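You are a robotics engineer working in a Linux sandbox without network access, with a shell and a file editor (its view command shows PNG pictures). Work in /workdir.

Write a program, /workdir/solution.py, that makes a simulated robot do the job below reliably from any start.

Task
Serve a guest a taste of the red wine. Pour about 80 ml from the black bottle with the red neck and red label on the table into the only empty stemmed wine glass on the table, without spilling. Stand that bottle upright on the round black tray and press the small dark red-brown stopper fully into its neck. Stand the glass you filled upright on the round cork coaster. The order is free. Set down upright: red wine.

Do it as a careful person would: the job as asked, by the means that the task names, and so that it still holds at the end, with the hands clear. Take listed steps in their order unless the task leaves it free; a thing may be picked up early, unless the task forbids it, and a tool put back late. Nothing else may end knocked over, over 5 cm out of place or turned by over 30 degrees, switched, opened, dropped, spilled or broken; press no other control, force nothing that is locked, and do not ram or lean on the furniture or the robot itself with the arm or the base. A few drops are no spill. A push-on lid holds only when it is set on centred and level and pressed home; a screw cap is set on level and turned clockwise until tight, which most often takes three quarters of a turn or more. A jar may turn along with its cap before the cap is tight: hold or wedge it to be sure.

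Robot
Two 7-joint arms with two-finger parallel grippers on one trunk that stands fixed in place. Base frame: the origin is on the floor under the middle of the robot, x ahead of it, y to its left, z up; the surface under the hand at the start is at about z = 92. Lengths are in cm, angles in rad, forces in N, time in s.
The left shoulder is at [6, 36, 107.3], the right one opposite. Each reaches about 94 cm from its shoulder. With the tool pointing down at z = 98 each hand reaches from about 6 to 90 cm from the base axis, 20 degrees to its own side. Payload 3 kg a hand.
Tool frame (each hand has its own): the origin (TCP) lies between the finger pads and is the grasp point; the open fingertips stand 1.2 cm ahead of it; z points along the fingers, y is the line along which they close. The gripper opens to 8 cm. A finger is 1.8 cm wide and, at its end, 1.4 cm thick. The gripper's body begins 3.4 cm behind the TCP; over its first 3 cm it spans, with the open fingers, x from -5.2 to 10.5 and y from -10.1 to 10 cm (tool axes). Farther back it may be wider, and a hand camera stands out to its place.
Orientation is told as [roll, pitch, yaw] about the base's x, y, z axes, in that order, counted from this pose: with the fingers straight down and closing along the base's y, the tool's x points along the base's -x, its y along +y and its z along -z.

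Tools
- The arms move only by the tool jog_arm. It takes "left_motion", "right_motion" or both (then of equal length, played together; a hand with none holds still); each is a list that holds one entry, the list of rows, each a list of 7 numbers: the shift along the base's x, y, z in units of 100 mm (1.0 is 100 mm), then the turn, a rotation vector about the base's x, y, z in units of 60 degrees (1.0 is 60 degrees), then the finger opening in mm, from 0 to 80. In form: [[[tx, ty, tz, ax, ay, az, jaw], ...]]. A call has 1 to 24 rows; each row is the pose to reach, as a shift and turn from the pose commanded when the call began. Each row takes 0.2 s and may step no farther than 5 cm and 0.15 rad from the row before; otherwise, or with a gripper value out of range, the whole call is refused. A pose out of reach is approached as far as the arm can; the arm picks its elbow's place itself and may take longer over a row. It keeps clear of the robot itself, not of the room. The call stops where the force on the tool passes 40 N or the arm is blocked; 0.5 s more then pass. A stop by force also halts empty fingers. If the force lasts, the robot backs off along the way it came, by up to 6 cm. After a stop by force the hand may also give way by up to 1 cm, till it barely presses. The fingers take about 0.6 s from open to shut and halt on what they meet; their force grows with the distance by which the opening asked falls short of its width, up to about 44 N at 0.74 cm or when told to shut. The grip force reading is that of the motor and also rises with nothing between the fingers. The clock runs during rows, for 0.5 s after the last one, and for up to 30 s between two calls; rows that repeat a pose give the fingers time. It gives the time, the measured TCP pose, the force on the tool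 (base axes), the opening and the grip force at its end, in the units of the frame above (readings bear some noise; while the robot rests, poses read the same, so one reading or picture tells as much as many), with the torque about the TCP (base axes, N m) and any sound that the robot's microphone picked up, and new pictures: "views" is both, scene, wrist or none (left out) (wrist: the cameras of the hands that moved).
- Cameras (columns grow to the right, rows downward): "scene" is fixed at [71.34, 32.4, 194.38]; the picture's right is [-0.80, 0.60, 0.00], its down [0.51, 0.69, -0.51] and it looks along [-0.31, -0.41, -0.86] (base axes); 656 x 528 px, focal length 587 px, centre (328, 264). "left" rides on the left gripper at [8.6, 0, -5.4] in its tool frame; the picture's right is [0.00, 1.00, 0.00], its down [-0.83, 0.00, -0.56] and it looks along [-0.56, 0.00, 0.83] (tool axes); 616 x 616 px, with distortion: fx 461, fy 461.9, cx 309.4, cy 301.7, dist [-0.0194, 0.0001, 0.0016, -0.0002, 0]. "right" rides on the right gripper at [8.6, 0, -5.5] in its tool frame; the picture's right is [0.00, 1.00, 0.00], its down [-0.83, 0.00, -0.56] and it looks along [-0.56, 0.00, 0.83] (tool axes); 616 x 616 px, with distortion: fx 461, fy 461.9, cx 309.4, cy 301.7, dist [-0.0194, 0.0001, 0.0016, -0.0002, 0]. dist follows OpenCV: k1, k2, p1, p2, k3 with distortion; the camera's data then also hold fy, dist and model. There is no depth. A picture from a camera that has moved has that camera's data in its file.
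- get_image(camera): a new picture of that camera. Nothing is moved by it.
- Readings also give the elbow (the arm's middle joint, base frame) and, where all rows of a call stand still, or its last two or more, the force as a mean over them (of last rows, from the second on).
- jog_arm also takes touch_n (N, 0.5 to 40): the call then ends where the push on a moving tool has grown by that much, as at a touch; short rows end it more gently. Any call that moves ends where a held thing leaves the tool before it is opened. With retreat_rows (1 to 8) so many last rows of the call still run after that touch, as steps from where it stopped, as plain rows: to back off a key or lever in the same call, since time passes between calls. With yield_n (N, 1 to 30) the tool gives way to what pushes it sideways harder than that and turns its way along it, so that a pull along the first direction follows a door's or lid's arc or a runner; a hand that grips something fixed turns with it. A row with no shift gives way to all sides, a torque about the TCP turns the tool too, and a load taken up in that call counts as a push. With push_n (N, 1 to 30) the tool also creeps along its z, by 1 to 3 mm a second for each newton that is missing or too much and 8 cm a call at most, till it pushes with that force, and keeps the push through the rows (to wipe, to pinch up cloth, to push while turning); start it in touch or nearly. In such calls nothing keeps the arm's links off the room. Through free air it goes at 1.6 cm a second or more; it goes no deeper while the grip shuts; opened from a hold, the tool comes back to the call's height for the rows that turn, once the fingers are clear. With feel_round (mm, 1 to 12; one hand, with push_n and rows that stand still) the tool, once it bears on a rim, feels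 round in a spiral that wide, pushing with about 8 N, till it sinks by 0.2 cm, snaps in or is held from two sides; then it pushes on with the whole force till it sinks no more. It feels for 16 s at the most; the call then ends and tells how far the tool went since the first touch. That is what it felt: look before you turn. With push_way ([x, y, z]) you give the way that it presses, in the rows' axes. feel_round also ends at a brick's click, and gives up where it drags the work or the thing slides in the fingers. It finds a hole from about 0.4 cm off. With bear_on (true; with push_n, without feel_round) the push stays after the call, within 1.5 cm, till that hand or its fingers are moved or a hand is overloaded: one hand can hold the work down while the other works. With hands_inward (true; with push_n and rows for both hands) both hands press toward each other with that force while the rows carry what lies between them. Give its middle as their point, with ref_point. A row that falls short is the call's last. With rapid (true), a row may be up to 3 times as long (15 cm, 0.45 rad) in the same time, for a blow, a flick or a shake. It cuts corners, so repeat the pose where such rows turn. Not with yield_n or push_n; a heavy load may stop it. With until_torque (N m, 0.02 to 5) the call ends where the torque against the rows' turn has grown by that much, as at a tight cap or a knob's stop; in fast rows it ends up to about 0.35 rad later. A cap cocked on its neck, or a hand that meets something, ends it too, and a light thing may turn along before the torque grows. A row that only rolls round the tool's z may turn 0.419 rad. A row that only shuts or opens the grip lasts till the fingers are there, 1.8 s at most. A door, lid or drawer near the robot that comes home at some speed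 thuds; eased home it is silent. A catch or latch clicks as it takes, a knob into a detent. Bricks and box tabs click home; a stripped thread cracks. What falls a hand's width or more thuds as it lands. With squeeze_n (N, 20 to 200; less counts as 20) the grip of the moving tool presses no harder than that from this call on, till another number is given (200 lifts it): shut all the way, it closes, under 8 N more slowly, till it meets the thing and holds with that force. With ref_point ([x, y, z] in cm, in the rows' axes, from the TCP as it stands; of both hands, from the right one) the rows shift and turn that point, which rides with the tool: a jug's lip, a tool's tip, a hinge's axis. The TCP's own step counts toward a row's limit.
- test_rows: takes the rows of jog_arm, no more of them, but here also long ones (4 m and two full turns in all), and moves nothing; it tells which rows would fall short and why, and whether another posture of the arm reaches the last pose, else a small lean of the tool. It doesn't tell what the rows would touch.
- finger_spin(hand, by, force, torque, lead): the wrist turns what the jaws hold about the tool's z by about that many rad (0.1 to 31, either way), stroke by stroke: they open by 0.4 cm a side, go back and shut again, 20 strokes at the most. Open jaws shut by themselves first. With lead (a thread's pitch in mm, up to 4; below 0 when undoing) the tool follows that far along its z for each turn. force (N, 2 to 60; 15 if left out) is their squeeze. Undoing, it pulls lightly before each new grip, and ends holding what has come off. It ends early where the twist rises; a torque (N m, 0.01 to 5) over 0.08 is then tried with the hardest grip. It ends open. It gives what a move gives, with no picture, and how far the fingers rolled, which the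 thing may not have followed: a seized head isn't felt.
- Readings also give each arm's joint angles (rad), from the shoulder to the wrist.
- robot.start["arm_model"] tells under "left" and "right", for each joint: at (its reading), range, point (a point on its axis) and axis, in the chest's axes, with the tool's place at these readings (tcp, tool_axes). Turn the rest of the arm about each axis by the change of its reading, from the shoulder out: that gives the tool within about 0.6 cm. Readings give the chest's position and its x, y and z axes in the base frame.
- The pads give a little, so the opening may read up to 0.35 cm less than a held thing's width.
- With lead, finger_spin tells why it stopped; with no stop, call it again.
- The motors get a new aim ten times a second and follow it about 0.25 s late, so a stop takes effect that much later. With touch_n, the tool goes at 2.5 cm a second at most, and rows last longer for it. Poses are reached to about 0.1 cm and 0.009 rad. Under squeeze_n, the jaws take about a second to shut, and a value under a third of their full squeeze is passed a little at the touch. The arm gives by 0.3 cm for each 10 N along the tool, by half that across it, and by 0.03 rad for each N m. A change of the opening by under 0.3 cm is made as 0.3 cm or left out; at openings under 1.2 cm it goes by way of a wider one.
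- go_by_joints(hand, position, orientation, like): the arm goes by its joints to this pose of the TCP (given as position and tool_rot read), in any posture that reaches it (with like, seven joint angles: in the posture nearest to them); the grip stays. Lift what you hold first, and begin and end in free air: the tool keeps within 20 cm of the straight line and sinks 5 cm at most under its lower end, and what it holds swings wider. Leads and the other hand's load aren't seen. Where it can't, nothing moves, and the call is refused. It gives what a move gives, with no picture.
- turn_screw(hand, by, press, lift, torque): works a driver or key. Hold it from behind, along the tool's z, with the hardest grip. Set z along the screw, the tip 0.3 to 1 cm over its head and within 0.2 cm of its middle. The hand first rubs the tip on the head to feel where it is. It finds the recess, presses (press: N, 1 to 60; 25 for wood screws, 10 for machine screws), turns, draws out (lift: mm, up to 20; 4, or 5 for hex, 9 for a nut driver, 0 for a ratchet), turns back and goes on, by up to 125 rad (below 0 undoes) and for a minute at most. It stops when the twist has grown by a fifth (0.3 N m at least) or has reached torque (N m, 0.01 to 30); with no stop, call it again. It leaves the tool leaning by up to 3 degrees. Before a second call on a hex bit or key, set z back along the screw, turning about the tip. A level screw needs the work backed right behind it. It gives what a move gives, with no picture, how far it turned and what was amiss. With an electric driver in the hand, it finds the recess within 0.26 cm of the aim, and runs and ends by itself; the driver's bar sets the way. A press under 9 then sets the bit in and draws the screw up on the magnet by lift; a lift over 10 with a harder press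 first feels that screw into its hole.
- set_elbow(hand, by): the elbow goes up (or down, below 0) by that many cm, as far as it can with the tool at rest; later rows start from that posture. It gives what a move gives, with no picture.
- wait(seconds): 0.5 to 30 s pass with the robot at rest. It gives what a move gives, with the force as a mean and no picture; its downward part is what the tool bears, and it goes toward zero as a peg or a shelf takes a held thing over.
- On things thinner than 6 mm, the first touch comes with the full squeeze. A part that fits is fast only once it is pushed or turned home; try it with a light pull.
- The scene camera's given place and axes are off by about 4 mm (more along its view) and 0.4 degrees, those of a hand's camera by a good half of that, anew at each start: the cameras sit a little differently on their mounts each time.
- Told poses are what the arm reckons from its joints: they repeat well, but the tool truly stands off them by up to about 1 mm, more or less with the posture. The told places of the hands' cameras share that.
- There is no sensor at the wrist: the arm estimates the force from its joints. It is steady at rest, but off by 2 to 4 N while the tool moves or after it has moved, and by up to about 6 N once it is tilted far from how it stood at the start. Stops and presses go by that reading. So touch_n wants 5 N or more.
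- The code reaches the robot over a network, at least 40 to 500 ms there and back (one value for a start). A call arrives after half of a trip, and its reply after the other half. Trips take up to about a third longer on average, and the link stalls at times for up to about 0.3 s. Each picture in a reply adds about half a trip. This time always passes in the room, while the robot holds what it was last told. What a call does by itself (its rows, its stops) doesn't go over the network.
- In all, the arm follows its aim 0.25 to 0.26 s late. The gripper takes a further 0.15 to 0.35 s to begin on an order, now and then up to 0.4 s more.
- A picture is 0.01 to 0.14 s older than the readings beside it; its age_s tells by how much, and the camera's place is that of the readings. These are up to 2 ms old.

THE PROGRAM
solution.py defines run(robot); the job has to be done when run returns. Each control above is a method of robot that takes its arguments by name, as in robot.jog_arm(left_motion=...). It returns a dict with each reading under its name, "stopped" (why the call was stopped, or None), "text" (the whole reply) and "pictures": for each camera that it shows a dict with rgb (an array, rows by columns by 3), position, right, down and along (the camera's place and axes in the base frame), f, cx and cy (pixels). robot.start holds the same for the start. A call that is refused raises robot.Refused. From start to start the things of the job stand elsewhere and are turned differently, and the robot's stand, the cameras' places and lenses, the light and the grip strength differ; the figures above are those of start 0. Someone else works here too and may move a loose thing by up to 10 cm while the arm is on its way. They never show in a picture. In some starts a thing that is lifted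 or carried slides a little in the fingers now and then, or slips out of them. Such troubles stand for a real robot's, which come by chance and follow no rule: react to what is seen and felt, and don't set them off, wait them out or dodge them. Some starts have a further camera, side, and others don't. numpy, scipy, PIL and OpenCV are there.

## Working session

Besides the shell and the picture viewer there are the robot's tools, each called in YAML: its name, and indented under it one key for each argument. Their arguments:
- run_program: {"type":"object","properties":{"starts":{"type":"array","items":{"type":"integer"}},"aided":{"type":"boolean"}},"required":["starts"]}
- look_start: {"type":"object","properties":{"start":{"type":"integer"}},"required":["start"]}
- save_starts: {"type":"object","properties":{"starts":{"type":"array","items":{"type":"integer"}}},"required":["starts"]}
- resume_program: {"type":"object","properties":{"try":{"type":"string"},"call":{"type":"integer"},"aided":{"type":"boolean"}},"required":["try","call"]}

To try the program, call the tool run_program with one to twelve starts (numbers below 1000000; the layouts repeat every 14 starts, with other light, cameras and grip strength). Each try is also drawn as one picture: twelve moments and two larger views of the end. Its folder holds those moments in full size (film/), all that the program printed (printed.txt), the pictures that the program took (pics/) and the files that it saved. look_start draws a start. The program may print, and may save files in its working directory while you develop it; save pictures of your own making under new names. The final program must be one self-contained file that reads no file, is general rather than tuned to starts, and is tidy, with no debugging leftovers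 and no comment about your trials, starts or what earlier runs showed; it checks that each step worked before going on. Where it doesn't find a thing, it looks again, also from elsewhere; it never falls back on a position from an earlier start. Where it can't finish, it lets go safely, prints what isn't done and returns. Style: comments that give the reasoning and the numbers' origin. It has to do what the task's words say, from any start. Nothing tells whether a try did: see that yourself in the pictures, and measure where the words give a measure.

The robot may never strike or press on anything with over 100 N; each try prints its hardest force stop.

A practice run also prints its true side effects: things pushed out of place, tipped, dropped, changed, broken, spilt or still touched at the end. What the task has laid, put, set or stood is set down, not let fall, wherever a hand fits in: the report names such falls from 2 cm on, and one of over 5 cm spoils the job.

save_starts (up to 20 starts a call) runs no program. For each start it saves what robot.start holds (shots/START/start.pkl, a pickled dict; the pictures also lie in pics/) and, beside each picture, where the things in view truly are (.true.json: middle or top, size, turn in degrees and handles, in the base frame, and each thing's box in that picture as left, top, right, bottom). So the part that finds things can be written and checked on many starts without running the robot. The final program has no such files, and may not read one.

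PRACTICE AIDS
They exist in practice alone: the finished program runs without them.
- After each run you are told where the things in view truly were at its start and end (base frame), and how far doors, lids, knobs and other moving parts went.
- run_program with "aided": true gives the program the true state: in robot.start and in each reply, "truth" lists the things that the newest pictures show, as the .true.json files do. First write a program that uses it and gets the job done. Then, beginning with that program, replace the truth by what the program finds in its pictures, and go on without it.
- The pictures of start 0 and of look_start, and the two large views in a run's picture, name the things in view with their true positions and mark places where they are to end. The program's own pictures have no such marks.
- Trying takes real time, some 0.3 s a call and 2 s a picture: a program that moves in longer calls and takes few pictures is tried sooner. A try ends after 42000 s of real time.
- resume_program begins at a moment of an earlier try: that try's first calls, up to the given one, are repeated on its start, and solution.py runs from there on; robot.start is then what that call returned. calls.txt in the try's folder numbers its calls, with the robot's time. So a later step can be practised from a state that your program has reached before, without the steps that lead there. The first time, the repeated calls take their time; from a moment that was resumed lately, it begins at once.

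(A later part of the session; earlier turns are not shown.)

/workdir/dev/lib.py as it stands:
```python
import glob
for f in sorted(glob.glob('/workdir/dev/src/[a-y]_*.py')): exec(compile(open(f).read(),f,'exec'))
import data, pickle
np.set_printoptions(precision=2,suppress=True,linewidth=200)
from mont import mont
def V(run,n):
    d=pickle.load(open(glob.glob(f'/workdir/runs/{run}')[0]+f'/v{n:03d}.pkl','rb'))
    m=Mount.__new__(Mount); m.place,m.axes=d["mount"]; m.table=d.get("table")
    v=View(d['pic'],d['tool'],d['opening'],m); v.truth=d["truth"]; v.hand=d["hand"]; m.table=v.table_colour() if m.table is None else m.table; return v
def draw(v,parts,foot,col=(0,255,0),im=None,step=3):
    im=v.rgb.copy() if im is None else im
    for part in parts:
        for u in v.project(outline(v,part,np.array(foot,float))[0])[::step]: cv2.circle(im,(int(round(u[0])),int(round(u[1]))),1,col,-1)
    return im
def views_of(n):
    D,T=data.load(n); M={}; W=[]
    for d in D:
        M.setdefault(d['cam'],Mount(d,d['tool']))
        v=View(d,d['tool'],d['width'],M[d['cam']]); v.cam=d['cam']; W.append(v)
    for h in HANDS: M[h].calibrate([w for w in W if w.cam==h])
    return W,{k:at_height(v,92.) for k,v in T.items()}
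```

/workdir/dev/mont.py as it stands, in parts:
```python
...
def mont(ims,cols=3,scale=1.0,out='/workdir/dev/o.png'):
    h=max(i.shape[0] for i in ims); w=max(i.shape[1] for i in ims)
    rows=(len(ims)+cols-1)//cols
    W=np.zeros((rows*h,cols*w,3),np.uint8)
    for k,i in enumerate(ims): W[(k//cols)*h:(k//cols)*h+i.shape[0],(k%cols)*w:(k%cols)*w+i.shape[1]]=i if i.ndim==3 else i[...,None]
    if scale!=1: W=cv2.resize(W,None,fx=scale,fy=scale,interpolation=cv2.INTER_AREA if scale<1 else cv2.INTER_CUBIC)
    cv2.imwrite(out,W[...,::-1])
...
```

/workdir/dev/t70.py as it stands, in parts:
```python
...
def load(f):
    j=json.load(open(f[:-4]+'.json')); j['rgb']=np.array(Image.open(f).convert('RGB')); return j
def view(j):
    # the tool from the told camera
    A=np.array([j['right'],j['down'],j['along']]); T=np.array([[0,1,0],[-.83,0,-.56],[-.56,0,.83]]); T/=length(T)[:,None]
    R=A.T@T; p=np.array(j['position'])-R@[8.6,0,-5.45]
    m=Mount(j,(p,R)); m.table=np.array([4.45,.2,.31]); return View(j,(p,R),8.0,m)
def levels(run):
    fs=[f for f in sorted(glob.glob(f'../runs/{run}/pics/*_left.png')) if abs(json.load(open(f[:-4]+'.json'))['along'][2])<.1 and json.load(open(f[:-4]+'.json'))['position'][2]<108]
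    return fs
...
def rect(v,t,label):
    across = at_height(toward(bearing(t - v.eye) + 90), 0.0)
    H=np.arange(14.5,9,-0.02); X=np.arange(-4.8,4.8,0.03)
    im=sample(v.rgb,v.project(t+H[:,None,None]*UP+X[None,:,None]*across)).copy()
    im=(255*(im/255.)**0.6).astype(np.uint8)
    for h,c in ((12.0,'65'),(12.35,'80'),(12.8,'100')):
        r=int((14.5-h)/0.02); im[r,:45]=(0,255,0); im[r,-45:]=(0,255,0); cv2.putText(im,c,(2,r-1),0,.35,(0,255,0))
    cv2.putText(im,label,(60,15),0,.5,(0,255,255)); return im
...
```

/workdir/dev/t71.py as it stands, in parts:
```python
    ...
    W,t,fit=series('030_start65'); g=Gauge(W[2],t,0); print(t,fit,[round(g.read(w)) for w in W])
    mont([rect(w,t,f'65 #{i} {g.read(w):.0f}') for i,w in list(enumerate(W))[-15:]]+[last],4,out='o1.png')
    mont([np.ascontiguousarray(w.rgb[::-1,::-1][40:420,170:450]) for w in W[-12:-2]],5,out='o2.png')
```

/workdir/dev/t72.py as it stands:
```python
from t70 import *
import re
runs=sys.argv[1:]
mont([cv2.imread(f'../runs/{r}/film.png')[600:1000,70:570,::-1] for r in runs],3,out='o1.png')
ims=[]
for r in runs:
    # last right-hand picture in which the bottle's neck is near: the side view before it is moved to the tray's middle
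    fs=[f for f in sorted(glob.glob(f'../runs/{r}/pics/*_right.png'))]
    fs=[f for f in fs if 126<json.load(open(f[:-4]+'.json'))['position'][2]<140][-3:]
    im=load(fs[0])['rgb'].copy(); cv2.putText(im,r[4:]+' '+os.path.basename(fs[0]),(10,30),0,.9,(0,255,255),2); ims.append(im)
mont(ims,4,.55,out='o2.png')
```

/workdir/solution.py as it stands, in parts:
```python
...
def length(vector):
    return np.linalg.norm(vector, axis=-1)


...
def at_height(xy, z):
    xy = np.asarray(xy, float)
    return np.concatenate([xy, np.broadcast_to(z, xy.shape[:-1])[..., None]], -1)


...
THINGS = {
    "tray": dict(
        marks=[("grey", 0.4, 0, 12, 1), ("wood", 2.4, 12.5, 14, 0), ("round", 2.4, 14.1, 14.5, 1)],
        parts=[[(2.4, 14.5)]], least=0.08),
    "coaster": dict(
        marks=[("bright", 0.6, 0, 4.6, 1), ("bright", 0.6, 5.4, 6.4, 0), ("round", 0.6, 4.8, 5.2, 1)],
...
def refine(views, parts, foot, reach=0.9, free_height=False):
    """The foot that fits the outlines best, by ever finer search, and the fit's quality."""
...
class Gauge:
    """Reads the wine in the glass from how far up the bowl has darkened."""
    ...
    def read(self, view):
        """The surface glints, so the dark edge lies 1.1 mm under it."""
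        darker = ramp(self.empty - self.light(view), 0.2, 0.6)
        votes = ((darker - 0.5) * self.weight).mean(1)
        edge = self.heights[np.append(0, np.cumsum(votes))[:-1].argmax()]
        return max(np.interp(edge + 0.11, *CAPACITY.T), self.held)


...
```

View /workdir/dev/o1.png

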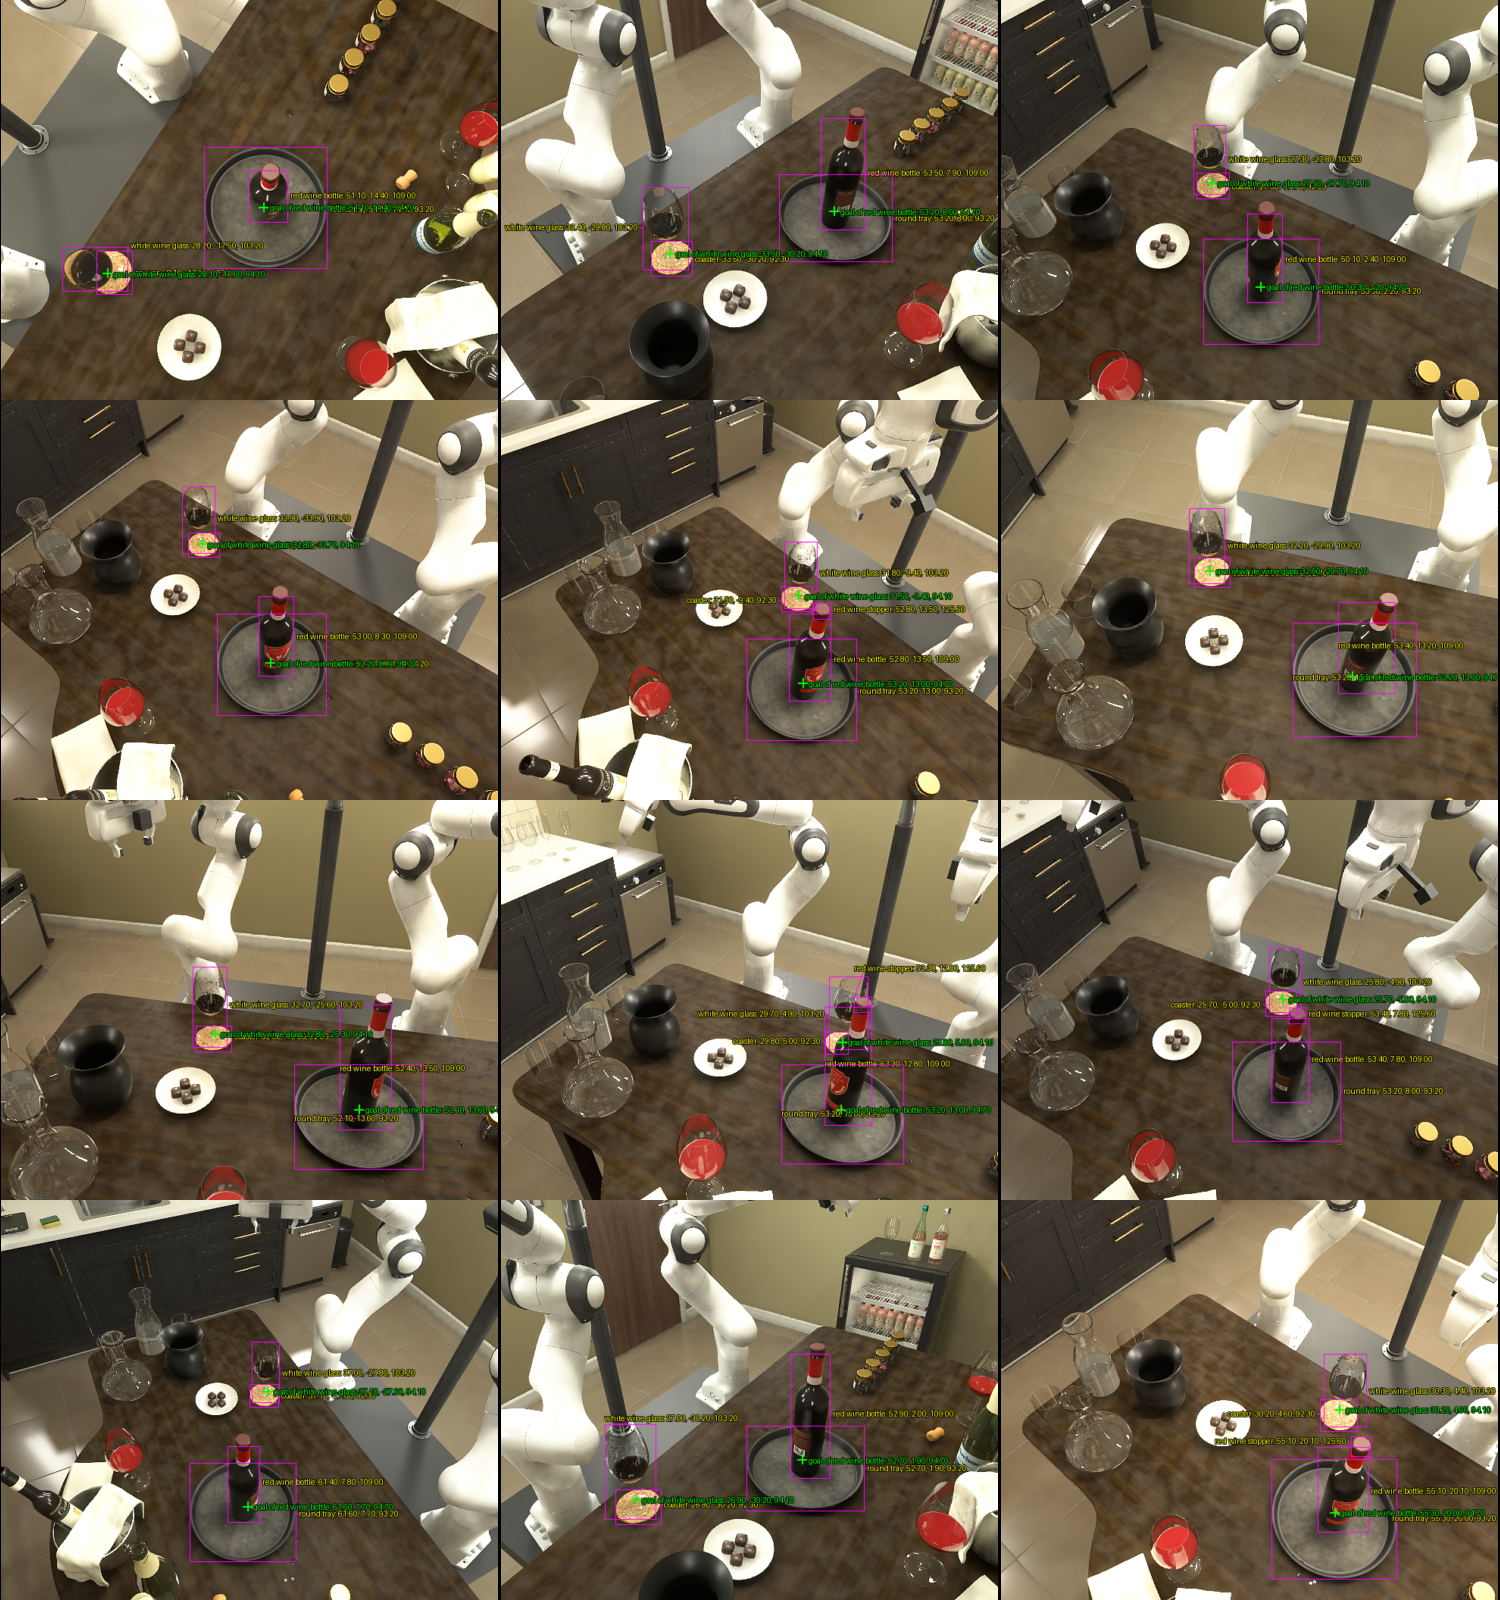

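View /workdir/dev/o2.png

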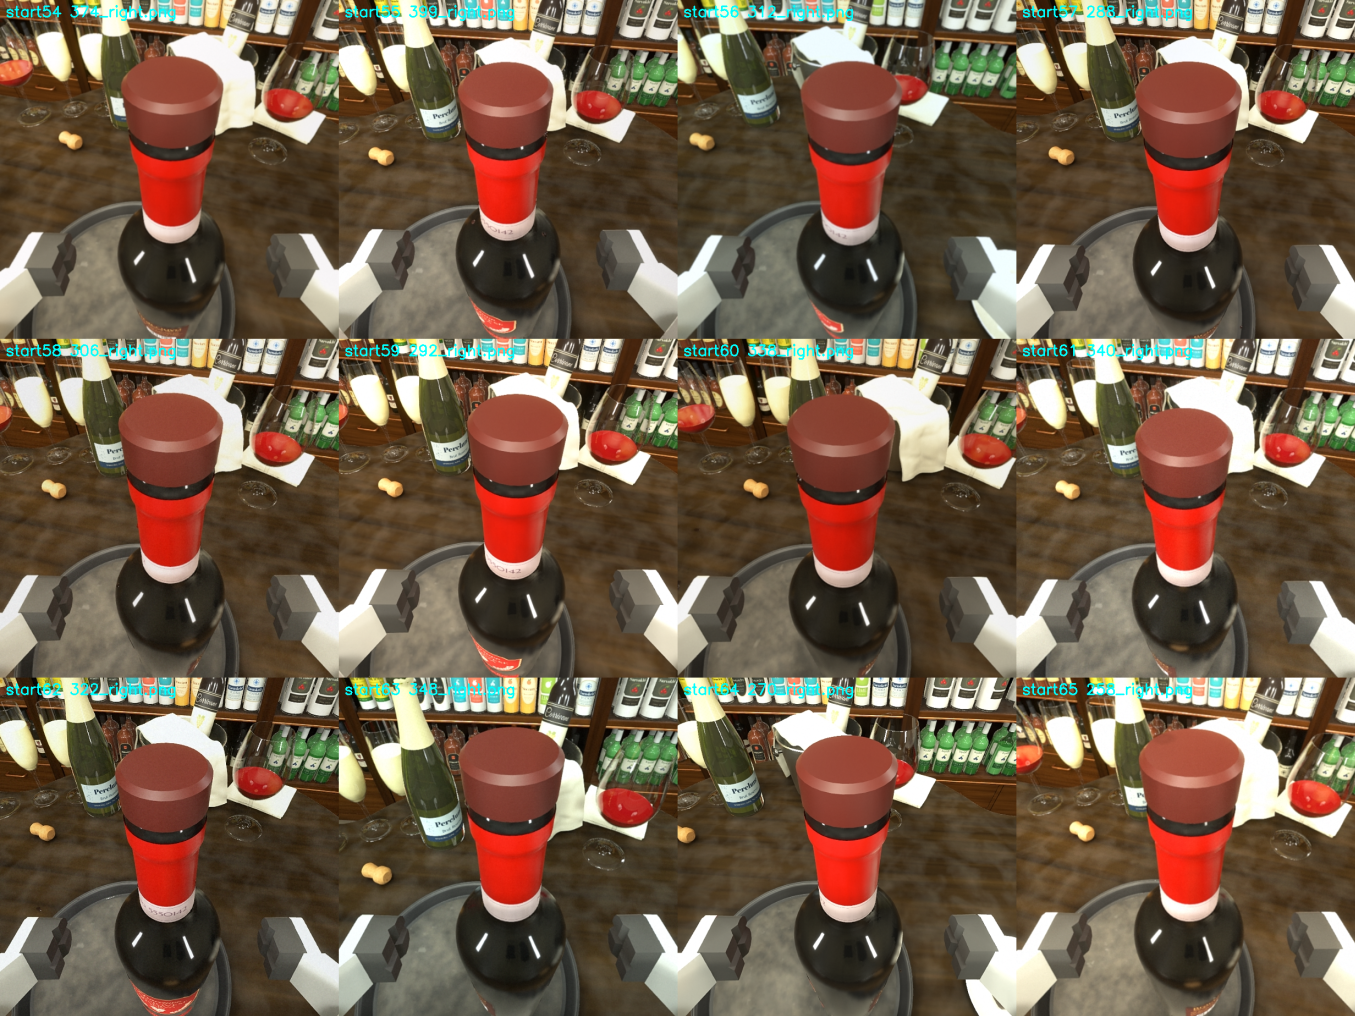

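run_program:
  starts: [66,67,68,69,70,71,72,73,74,75,80,81]

```text
start 66: the program ran to its end; ended at 389 s after 266 calls; force stops 0; side effects: none; picture: runs/031_start66/film.png
truly, at the start (base frame, cm): red wine bottle middle [75.0, -1.8, 108.6], turned -163.0 degrees; white wine glass middle [74.5, 10.6, 102.6], turned 169.0 degrees; round tray middle [53.3, 8.0, 93.2], turned -90.0 degrees; coaster middle [25.9, -10.0, 92.3], turned 151.0 degrees
truly, at the end (base frame, cm): red wine bottle middle [53.4, 8.0, 109.0], turned -146.0 degrees; white wine glass middle [25.9, -10.0, 103.2], turned 138.0 degrees; round tray middle [53.2, 8.0, 93.2], turned -90.0 degrees; coaster middle [25.9, -10.0, 92.3], turned 151.0 degrees; red wine stopper middle [53.4, 8.0, 125.6], turned -79.0 degrees
Served 80 ml.

start 67: the program ran to its end; ended at 450 s after 367 calls; force stops 0; side effects: none; picture: runs/031_start67/film.png
truly, at the start (base frame, cm): red wine bottle middle [74.7, -23.2, 108.6], turned 151.0 degrees; white wine glass middle [81.2, 1.8, 102.6], turned -96.0 degrees; round tray middle [57.8, 10.2, 93.2], turned -104.0 degrees; coaster middle [32.0, -33.2, 92.3], turned 31.0 degrees
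truly, at the end (base frame, cm): red wine bottle middle [57.9, 10.2, 109.0], turned 180.0 degrees; white wine glass middle [32.0, -33.3, 103.2], turned -81.0 degrees; round tray middle [57.8, 10.2, 93.2], turned -104.0 degrees; coaster middle [32.0, -33.2, 92.3], turned 31.0 degrees
Served 74 ml.

start 68: the program ran to its end; ended at 459 s after 302 calls; force stops 0; side effects: none; picture: runs/031_start68/film.png
truly, at the start (base frame, cm): red wine bottle middle [55.4, -7.1, 108.6], turned 81.0 degrees; white wine glass middle [74.4, 17.9, 102.6], turned 101.0 degrees; round tray middle [51.1, 14.4, 93.2], turned -87.0 degrees; coaster middle [28.1, -17.6, 92.3], turned -154.0 degrees
truly, at the end (base frame, cm): red wine bottle middle [51.1, 14.7, 109.0], turned 93.0 degrees; white wine glass middle [28.1, -17.6, 103.2], turned 77.0 degrees; round tray middle [51.1, 14.4, 93.2], turned -87.0 degrees; coaster middle [28.1, -17.6, 92.3], turned -154.0 degrees
Trouble: the bottle slid 4.1 cm through the fingers.
Trouble: the bottle slid 3.7 cm through the fingers.
Served 78 ml.

start 69: the program ran to its end; ended at 452 s after 276 calls; force stops 0; side effects: none; picture: runs/031_start69/film.png
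truly, at the start (base frame, cm): red wine bottle middle [79.5, -30.0, 108.6], turned -169.0 degrees; white wine glass middle [70.7, -13.5, 102.6], turned 153.0 degrees; round tray middle [53.2, 8.0, 93.2], turned -90.0 degrees; coaster middle [33.5, -30.2, 92.3], turned -45.0 degrees; red wine stopper middle [32.0, 12.0, 93.7], turned -90.0 degrees
truly, at the end (base frame, cm): red wine bottle middle [52.9, 8.0, 109.0], turned -100.0 degrees; white wine glass middle [33.5, -30.0, 103.2], turned -178.0 degrees; round tray middle [53.2, 8.0, 93.2], turned -90.0 degrees; coaster middle [33.5, -30.2, 92.3], turned -45.0 degrees
Served 81 ml.

start 70: the program ran to its end; ended at 434 s after 247 calls; force stops 0; side effects: none; picture: runs/031_start70/film.png
truly, at the start (base frame, cm): red wine bottle middle [71.6, -8.0, 108.6], turned -160.0 degrees; white wine glass middle [73.3, 3.6, 102.6], turned -91.0 degrees; round tray middle [50.3, 2.2, 93.2], turned -88.0 degrees; coaster middle [27.5, -27.7, 92.3], turned 16.0 degrees
truly, at the end (base frame, cm): red wine bottle middle [50.4, 2.0, 109.0], turned -142.0 degrees; white wine glass middle [27.6, -27.8, 103.2], turned -104.0 degrees; round tray middle [50.3, 2.2, 93.2], turned -88.0 degrees; coaster middle [27.5, -27.7, 92.3], turned 16.0 degrees
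Served 83 ml.

start 71: the program ran to its end; ended at 898 s after 412 calls; force stops 0; side effects: none; picture: runs/031_start71/film.png
truly, at the start (base frame, cm): red wine bottle middle [69.3, -14.4, 108.6], turned 117.0 degrees; white wine glass middle [75.7, 21.6, 102.6], turned 25.0 degrees; round tray middle [53.2, 8.0, 93.2], turned -90.0 degrees; coaster middle [32.8, -33.7, 92.3], turned 66.0 degrees
truly, at the end (base frame, cm): red wine bottle middle [53.6, 8.1, 109.0], turned 141.0 degrees; white wine glass middle [32.9, -33.7, 103.2], turned -2.0 degrees; round tray middle [53.5, 8.0, 93.2], turned -91.0 degrees; coaster middle [32.8, -33.7, 92.3], turned 66.0 degrees
Trouble: the left hand lost its hold.
Trouble: the bottle slid 4.2 cm through the fingers.
Trouble: the left hand lost its hold.
Trouble: the left hand lost its hold.
Trouble: the left hand lost its hold.
Trouble: the left hand lost its hold.
Served 80 ml.

start 72: the program ran to its end; ended at 579 s after 570 calls; force stops 0; side effects: none; picture: runs/031_start72/film.png
truly, at the start (base frame, cm): red wine bottle middle [72.9, -25.3, 108.6], turned 119.0 degrees; white wine glass middle [75.1, 23.5, 102.6], turned -114.0 degrees; round tray middle [53.3, 13.0, 93.2], turned -90.0 degrees; coaster middle [31.5, -9.4, 92.3], turned 16.0 degrees
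truly, at the end (base frame, cm): red wine bottle middle [53.1, 13.5, 109.0], turned 152.0 degrees; white wine glass middle [31.6, -9.6, 103.2], turned -134.0 degrees; round tray middle [53.2, 13.0, 93.2], turned -90.0 degrees; coaster middle [31.5, -9.4, 92.3], turned 16.0 degrees; red wine stopper middle [53.1, 13.5, 125.6], turned -82.0 degrees
Served 74 ml.

start 73: the program ran to its end; ended at 389 s after 257 calls; force stops 0; side effects: none; picture: runs/031_start73/film.png
truly, at the start (base frame, cm): red wine bottle middle [79.3, -27.3, 108.6], turned 174.0 degrees; white wine glass middle [75.5, 8.1, 102.6], turned -151.0 degrees; round tray middle [53.2, 13.0, 93.2], turned -90.0 degrees; coaster middle [32.0, -29.7, 92.3], turned -23.0 degrees
truly, at the end (base frame, cm): red wine bottle middle [53.1, 12.9, 109.0], turned -117.0 degrees; white wine glass middle [32.1, -29.7, 103.2], turned -152.0 degrees; round tray middle [53.2, 13.0, 93.2], turned -90.0 degrees; coaster middle [32.0, -29.7, 92.3], turned -23.0 degrees
Served 74 ml.

start 74: the program ran to its end; ended at 485 s after 268 calls; force stops 0; side effects: none; picture: runs/031_start74/film.png
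truly, at the start (base frame, cm): red wine bottle middle [75.7, -30.0, 108.6], turned 93.0 degrees; white wine glass middle [66.1, -11.9, 102.6], turned -97.0 degrees; round tray middle [52.1, 13.6, 93.2], turned -7.0 degrees; coaster middle [32.8, -25.3, 92.3], turned 139.0 degrees
truly, at the end (base frame, cm): red wine bottle middle [52.2, 13.5, 109.0], turned 166.0 degrees; white wine glass middle [32.8, -25.1, 103.2], turned -86.0 degrees; round tray middle [52.1, 13.6, 93.2], turned -7.0 degrees; coaster middle [32.8, -25.3, 92.3], turned 139.0 degrees
Served 81 ml.

start 75: the program ran to its end; ended at 478 s after 315 calls; force stops 0; side effects: none; picture: runs/031_start75/film.png
truly, at the start (base frame, cm): red wine bottle middle [86.4, -24.0, 108.6], turned 18.0 degrees; white wine glass middle [76.3, 19.1, 102.6], turned -9.0 degrees; round tray middle [53.3, 13.0, 93.2], turned -90.0 degrees; coaster middle [29.8, 5.0, 92.3], turned -130.0 degrees
truly, at the end (base frame, cm): red wine bottle middle [52.9, 13.5, 109.0], turned 57.0 degrees; white wine glass middle [29.8, 5.1, 103.2], turned 0.0 degrees; round tray middle [53.2, 13.0, 93.2], turned -90.0 degrees; coaster middle [29.8, 5.0, 92.3], turned -130.0 degrees; red wine stopper middle [52.9, 13.5, 125.6], turned -85.0 degrees
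Trouble: the bottle slid 2.8 cm through the fingers.
Trouble: the left hand lost its hold.
Served 74 ml.

start 80: the program ran to its end; ended at 492 s after 264 calls; force stops 0; side effects: none; picture: runs/031_start80/film.png
truly, at the start (base frame, cm): red wine bottle middle [75.0, -1.8, 108.6], turned -163.0 degrees; white wine glass middle [74.5, 10.6, 102.6], turned 169.0 degrees; round tray middle [53.2, 8.0, 93.2], turned -90.0 degrees; coaster middle [25.9, -10.0, 92.3], turned 151.0 degrees; dark chocolate middle [52.1, -24.9, 93.3], turned 109.0 degrees; dark chocolate middle [50.9, -27.9, 93.3], turned -157.0 degrees
truly, at the end (base frame, cm): red wine bottle middle [53.3, 8.0, 109.0], turned -146.0 degrees; white wine glass middle [25.9, -10.0, 103.2], turned 126.0 degrees; round tray middle [53.2, 8.0, 93.2], turned -90.0 degrees; coaster middle [25.9, -10.0, 92.3], turned 151.0 degrees; red wine stopper middle [53.3, 8.0, 125.6], turned -79.0 degrees
Trouble: the left hand lost its hold.
Served 78 ml.

start 81: the program ran to its end; ended at 383 s after 289 calls; force stops 0; side effects: none; picture: runs/031_start81/film.png
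truly, at the start (base frame, cm): red wine bottle middle [74.7, -23.2, 108.6], turned 151.0 degrees; white wine glass middle [81.2, 1.8, 102.6], turned -96.0 degrees; round tray middle [57.8, 10.2, 93.2], turned -104.0 degrees; coaster middle [32.0, -33.2, 92.3], turned 31.0 degrees
truly, at the end (base frame, cm): red wine bottle middle [57.9, 10.5, 109.0], turned 177.0 degrees; white wine glass middle [32.2, -33.4, 103.2], turned -81.0 degrees; round tray middle [57.8, 10.2, 93.2], turned -104.0 degrees; coaster middle [32.0, -33.2, 92.3], turned 31.0 degrees
Served 81 ml.
```

```bash
cd /workdir/dev; cmp ../runs/031_start81/solution.py ../solution.py && echo same; cat > t73.py <<'E'
from t70 import *
ims=[]
for run in sys.argv[1:]:
    fs=levels(run); J=[load(f) for f in fs]
    k=[i for i in range(len(J)) if length(np.subtract(J[i]['position'],J[-1]['position']))<.3]
    W=[view(J[i]) for i in k]
    v=W[0]; A=v.axes[2].copy(); A[2]=0; A/=length(A); f=v.eye+27*A
    t,fit=max((refine([v],THINGS['glass']['parts'],refine([v],THINGS['glass']['parts'],at_height(f[:2],z),1.5)[0],.3,True) for z in (92.2,92.5,92.8)),key=lambda r:r[1])
    g=Gauge(W[2],t,0); print(run,t,round(fit,2),len(W),' '.join(f'{g.read(w):.0f}' for w in W))
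    ims.append(rect(W[-1],t,run[4:]))
mont(ims,4,out='o3.png')
E
R=$(cd ../runs; ls -d 031_*); python3 t73.py $R; python3 t72.py $R; cat ../runs/03[01]_*/printed.txt | grep -c Trouble; grep -l Trouble ../runs/03[01]_*/printed.txt | wc -l; cat ../runs/03[01]_*/printed.txt | grep Trouble | sed 's/[0-9.]* cm/N cm/' | sort | uniq -c
```

```text
same
031_start66 [54.16 15.8  92.56] 0.41 35 0 0 0 0 0 0 0 0 0 0 0 0 0 0 0 0 0 0 15 18 30 38 33 52 45 48 51 57 57 57 61 69 67 73 73
031_start67 [59.17 17.59 92.39] 0.38 83 0 0 0 0 0 0 0 0 0 0 0 0 0 0 0 0 0 0 6 9 12 19 31 22 33 33 38 41 51 60 58 74 71 71 71 83 71 73 73 73 71 71 73 71 73 83 71 73 73 85 83 85 85 73 73 73 83 83 73 73 73 73 73 73 73 73 73 73 87 85 73 73 74 85 87 74 73 85 85 85 85 74 74
031_start68 [51.16 22.19 92.43] 0.44 34 0 0 0 0 0 0 0 0 0 0 0 0 0 0 0 0 0 0 3 13 15 27 30 40 44 50 65 55 57 67 71 71 76 76
031_start69 [53.76 15.84 92.79] 0.42 35 0 0 0 0 0 0 0 0 0 0 0 0 0 0 0 0 0 0 0 0 0 18 26 52 48 55 54 58 58 67 64 73 81 83 81
031_start70 [51.3   9.87 92.13] 0.41 25 0 0 0 0 0 0 0 0 0 0 0 0 0 0 17 41 44 41 45 45 54 74 73 83 83
031_start71 [54.23 15.3  92.7 ] 0.41 25 0 0 0 0 0 0 0 0 0 0 0 0 0 0 0 0 14 29 42 48 51 64 74 81 81
031_start72 [53.72 20.37 92.18] 0.4 179 0 0 0 0 0 0 0 0 0 0 0 0 0 0 0 0 0 0 0 0 4 25 20 25 26 35 44 48 58 62 58 57 58 58 58 57 71 71 58 58 57 58 57 58 58 58 58 73 73 58 58 57 58 57 58 60 58 58 58 57 58 58 58 57 57 58 73 73 58 60 58 58 60 60 58 61 58 73 74 60 60 58 60 60 60 60 60 60 60 58 60 60 60 58 60 74 73 60 58 60 60 60 60 60 60 60 60 60 60 60 61 74 60 61 60 61 60 60 60 60 74 74 61 61 61 61 61 60 61 60 74 61 61 61 61 76 74 74 61 74 62 61 61 61 61 61 61 61 61 61 61 76 73 61 76 76 61 76 76 78 76 64 64 62 64 64 64 64 64 65 78 64 65 64 78 78 78 65 65
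031_start73 [53.3  20.63 92.67] 0.4 33 0 0 0 0 0 0 0 0 0 0 0 0 0 0 0 0 0 0 6 21 14 17 34 37 44 35 50 55 61 73 74 74 74
031_start74 [52.04 21.51 92.66] 0.41 36 0 0 0 0 0 0 0 0 0 0 0 0 0 0 3 17 19 30 38 42 64 64 69 78 78 69 76 81 80 71 71 71 85 89 78 78
031_start75 [52.95 20.95 92.48] 0.42 32 0 0 0 0 0 0 0 0 0 0 0 0 0 0 0 0 0 0 4 2 13 15 27 37 41 41 50 57 69 69 73 73
031_start80 [53.84 15.81 92.43] 0.4 23 0 0 0 0 0 0 0 0 0 0 0 0 0 0 0 22 27 48 52 61 83 78 76
031_start81 [58.6  18.04 92.37] 0.43 48 0 0 0 0 0 0 0 0 0 0 0 0 0 0 0 0 0 0 0 0 0 0 0 0 0 0 0 0 11 11 22 23 21 27 40 35 31 41 41 47 51 51 64 67 71 89 81 81
26
9
      8 Trouble: the bottle slid N cm through the fingers.
     17 Trouble: the left hand lost its hold.
      1 Trouble: the stopper slid N cm through the fingers.
```

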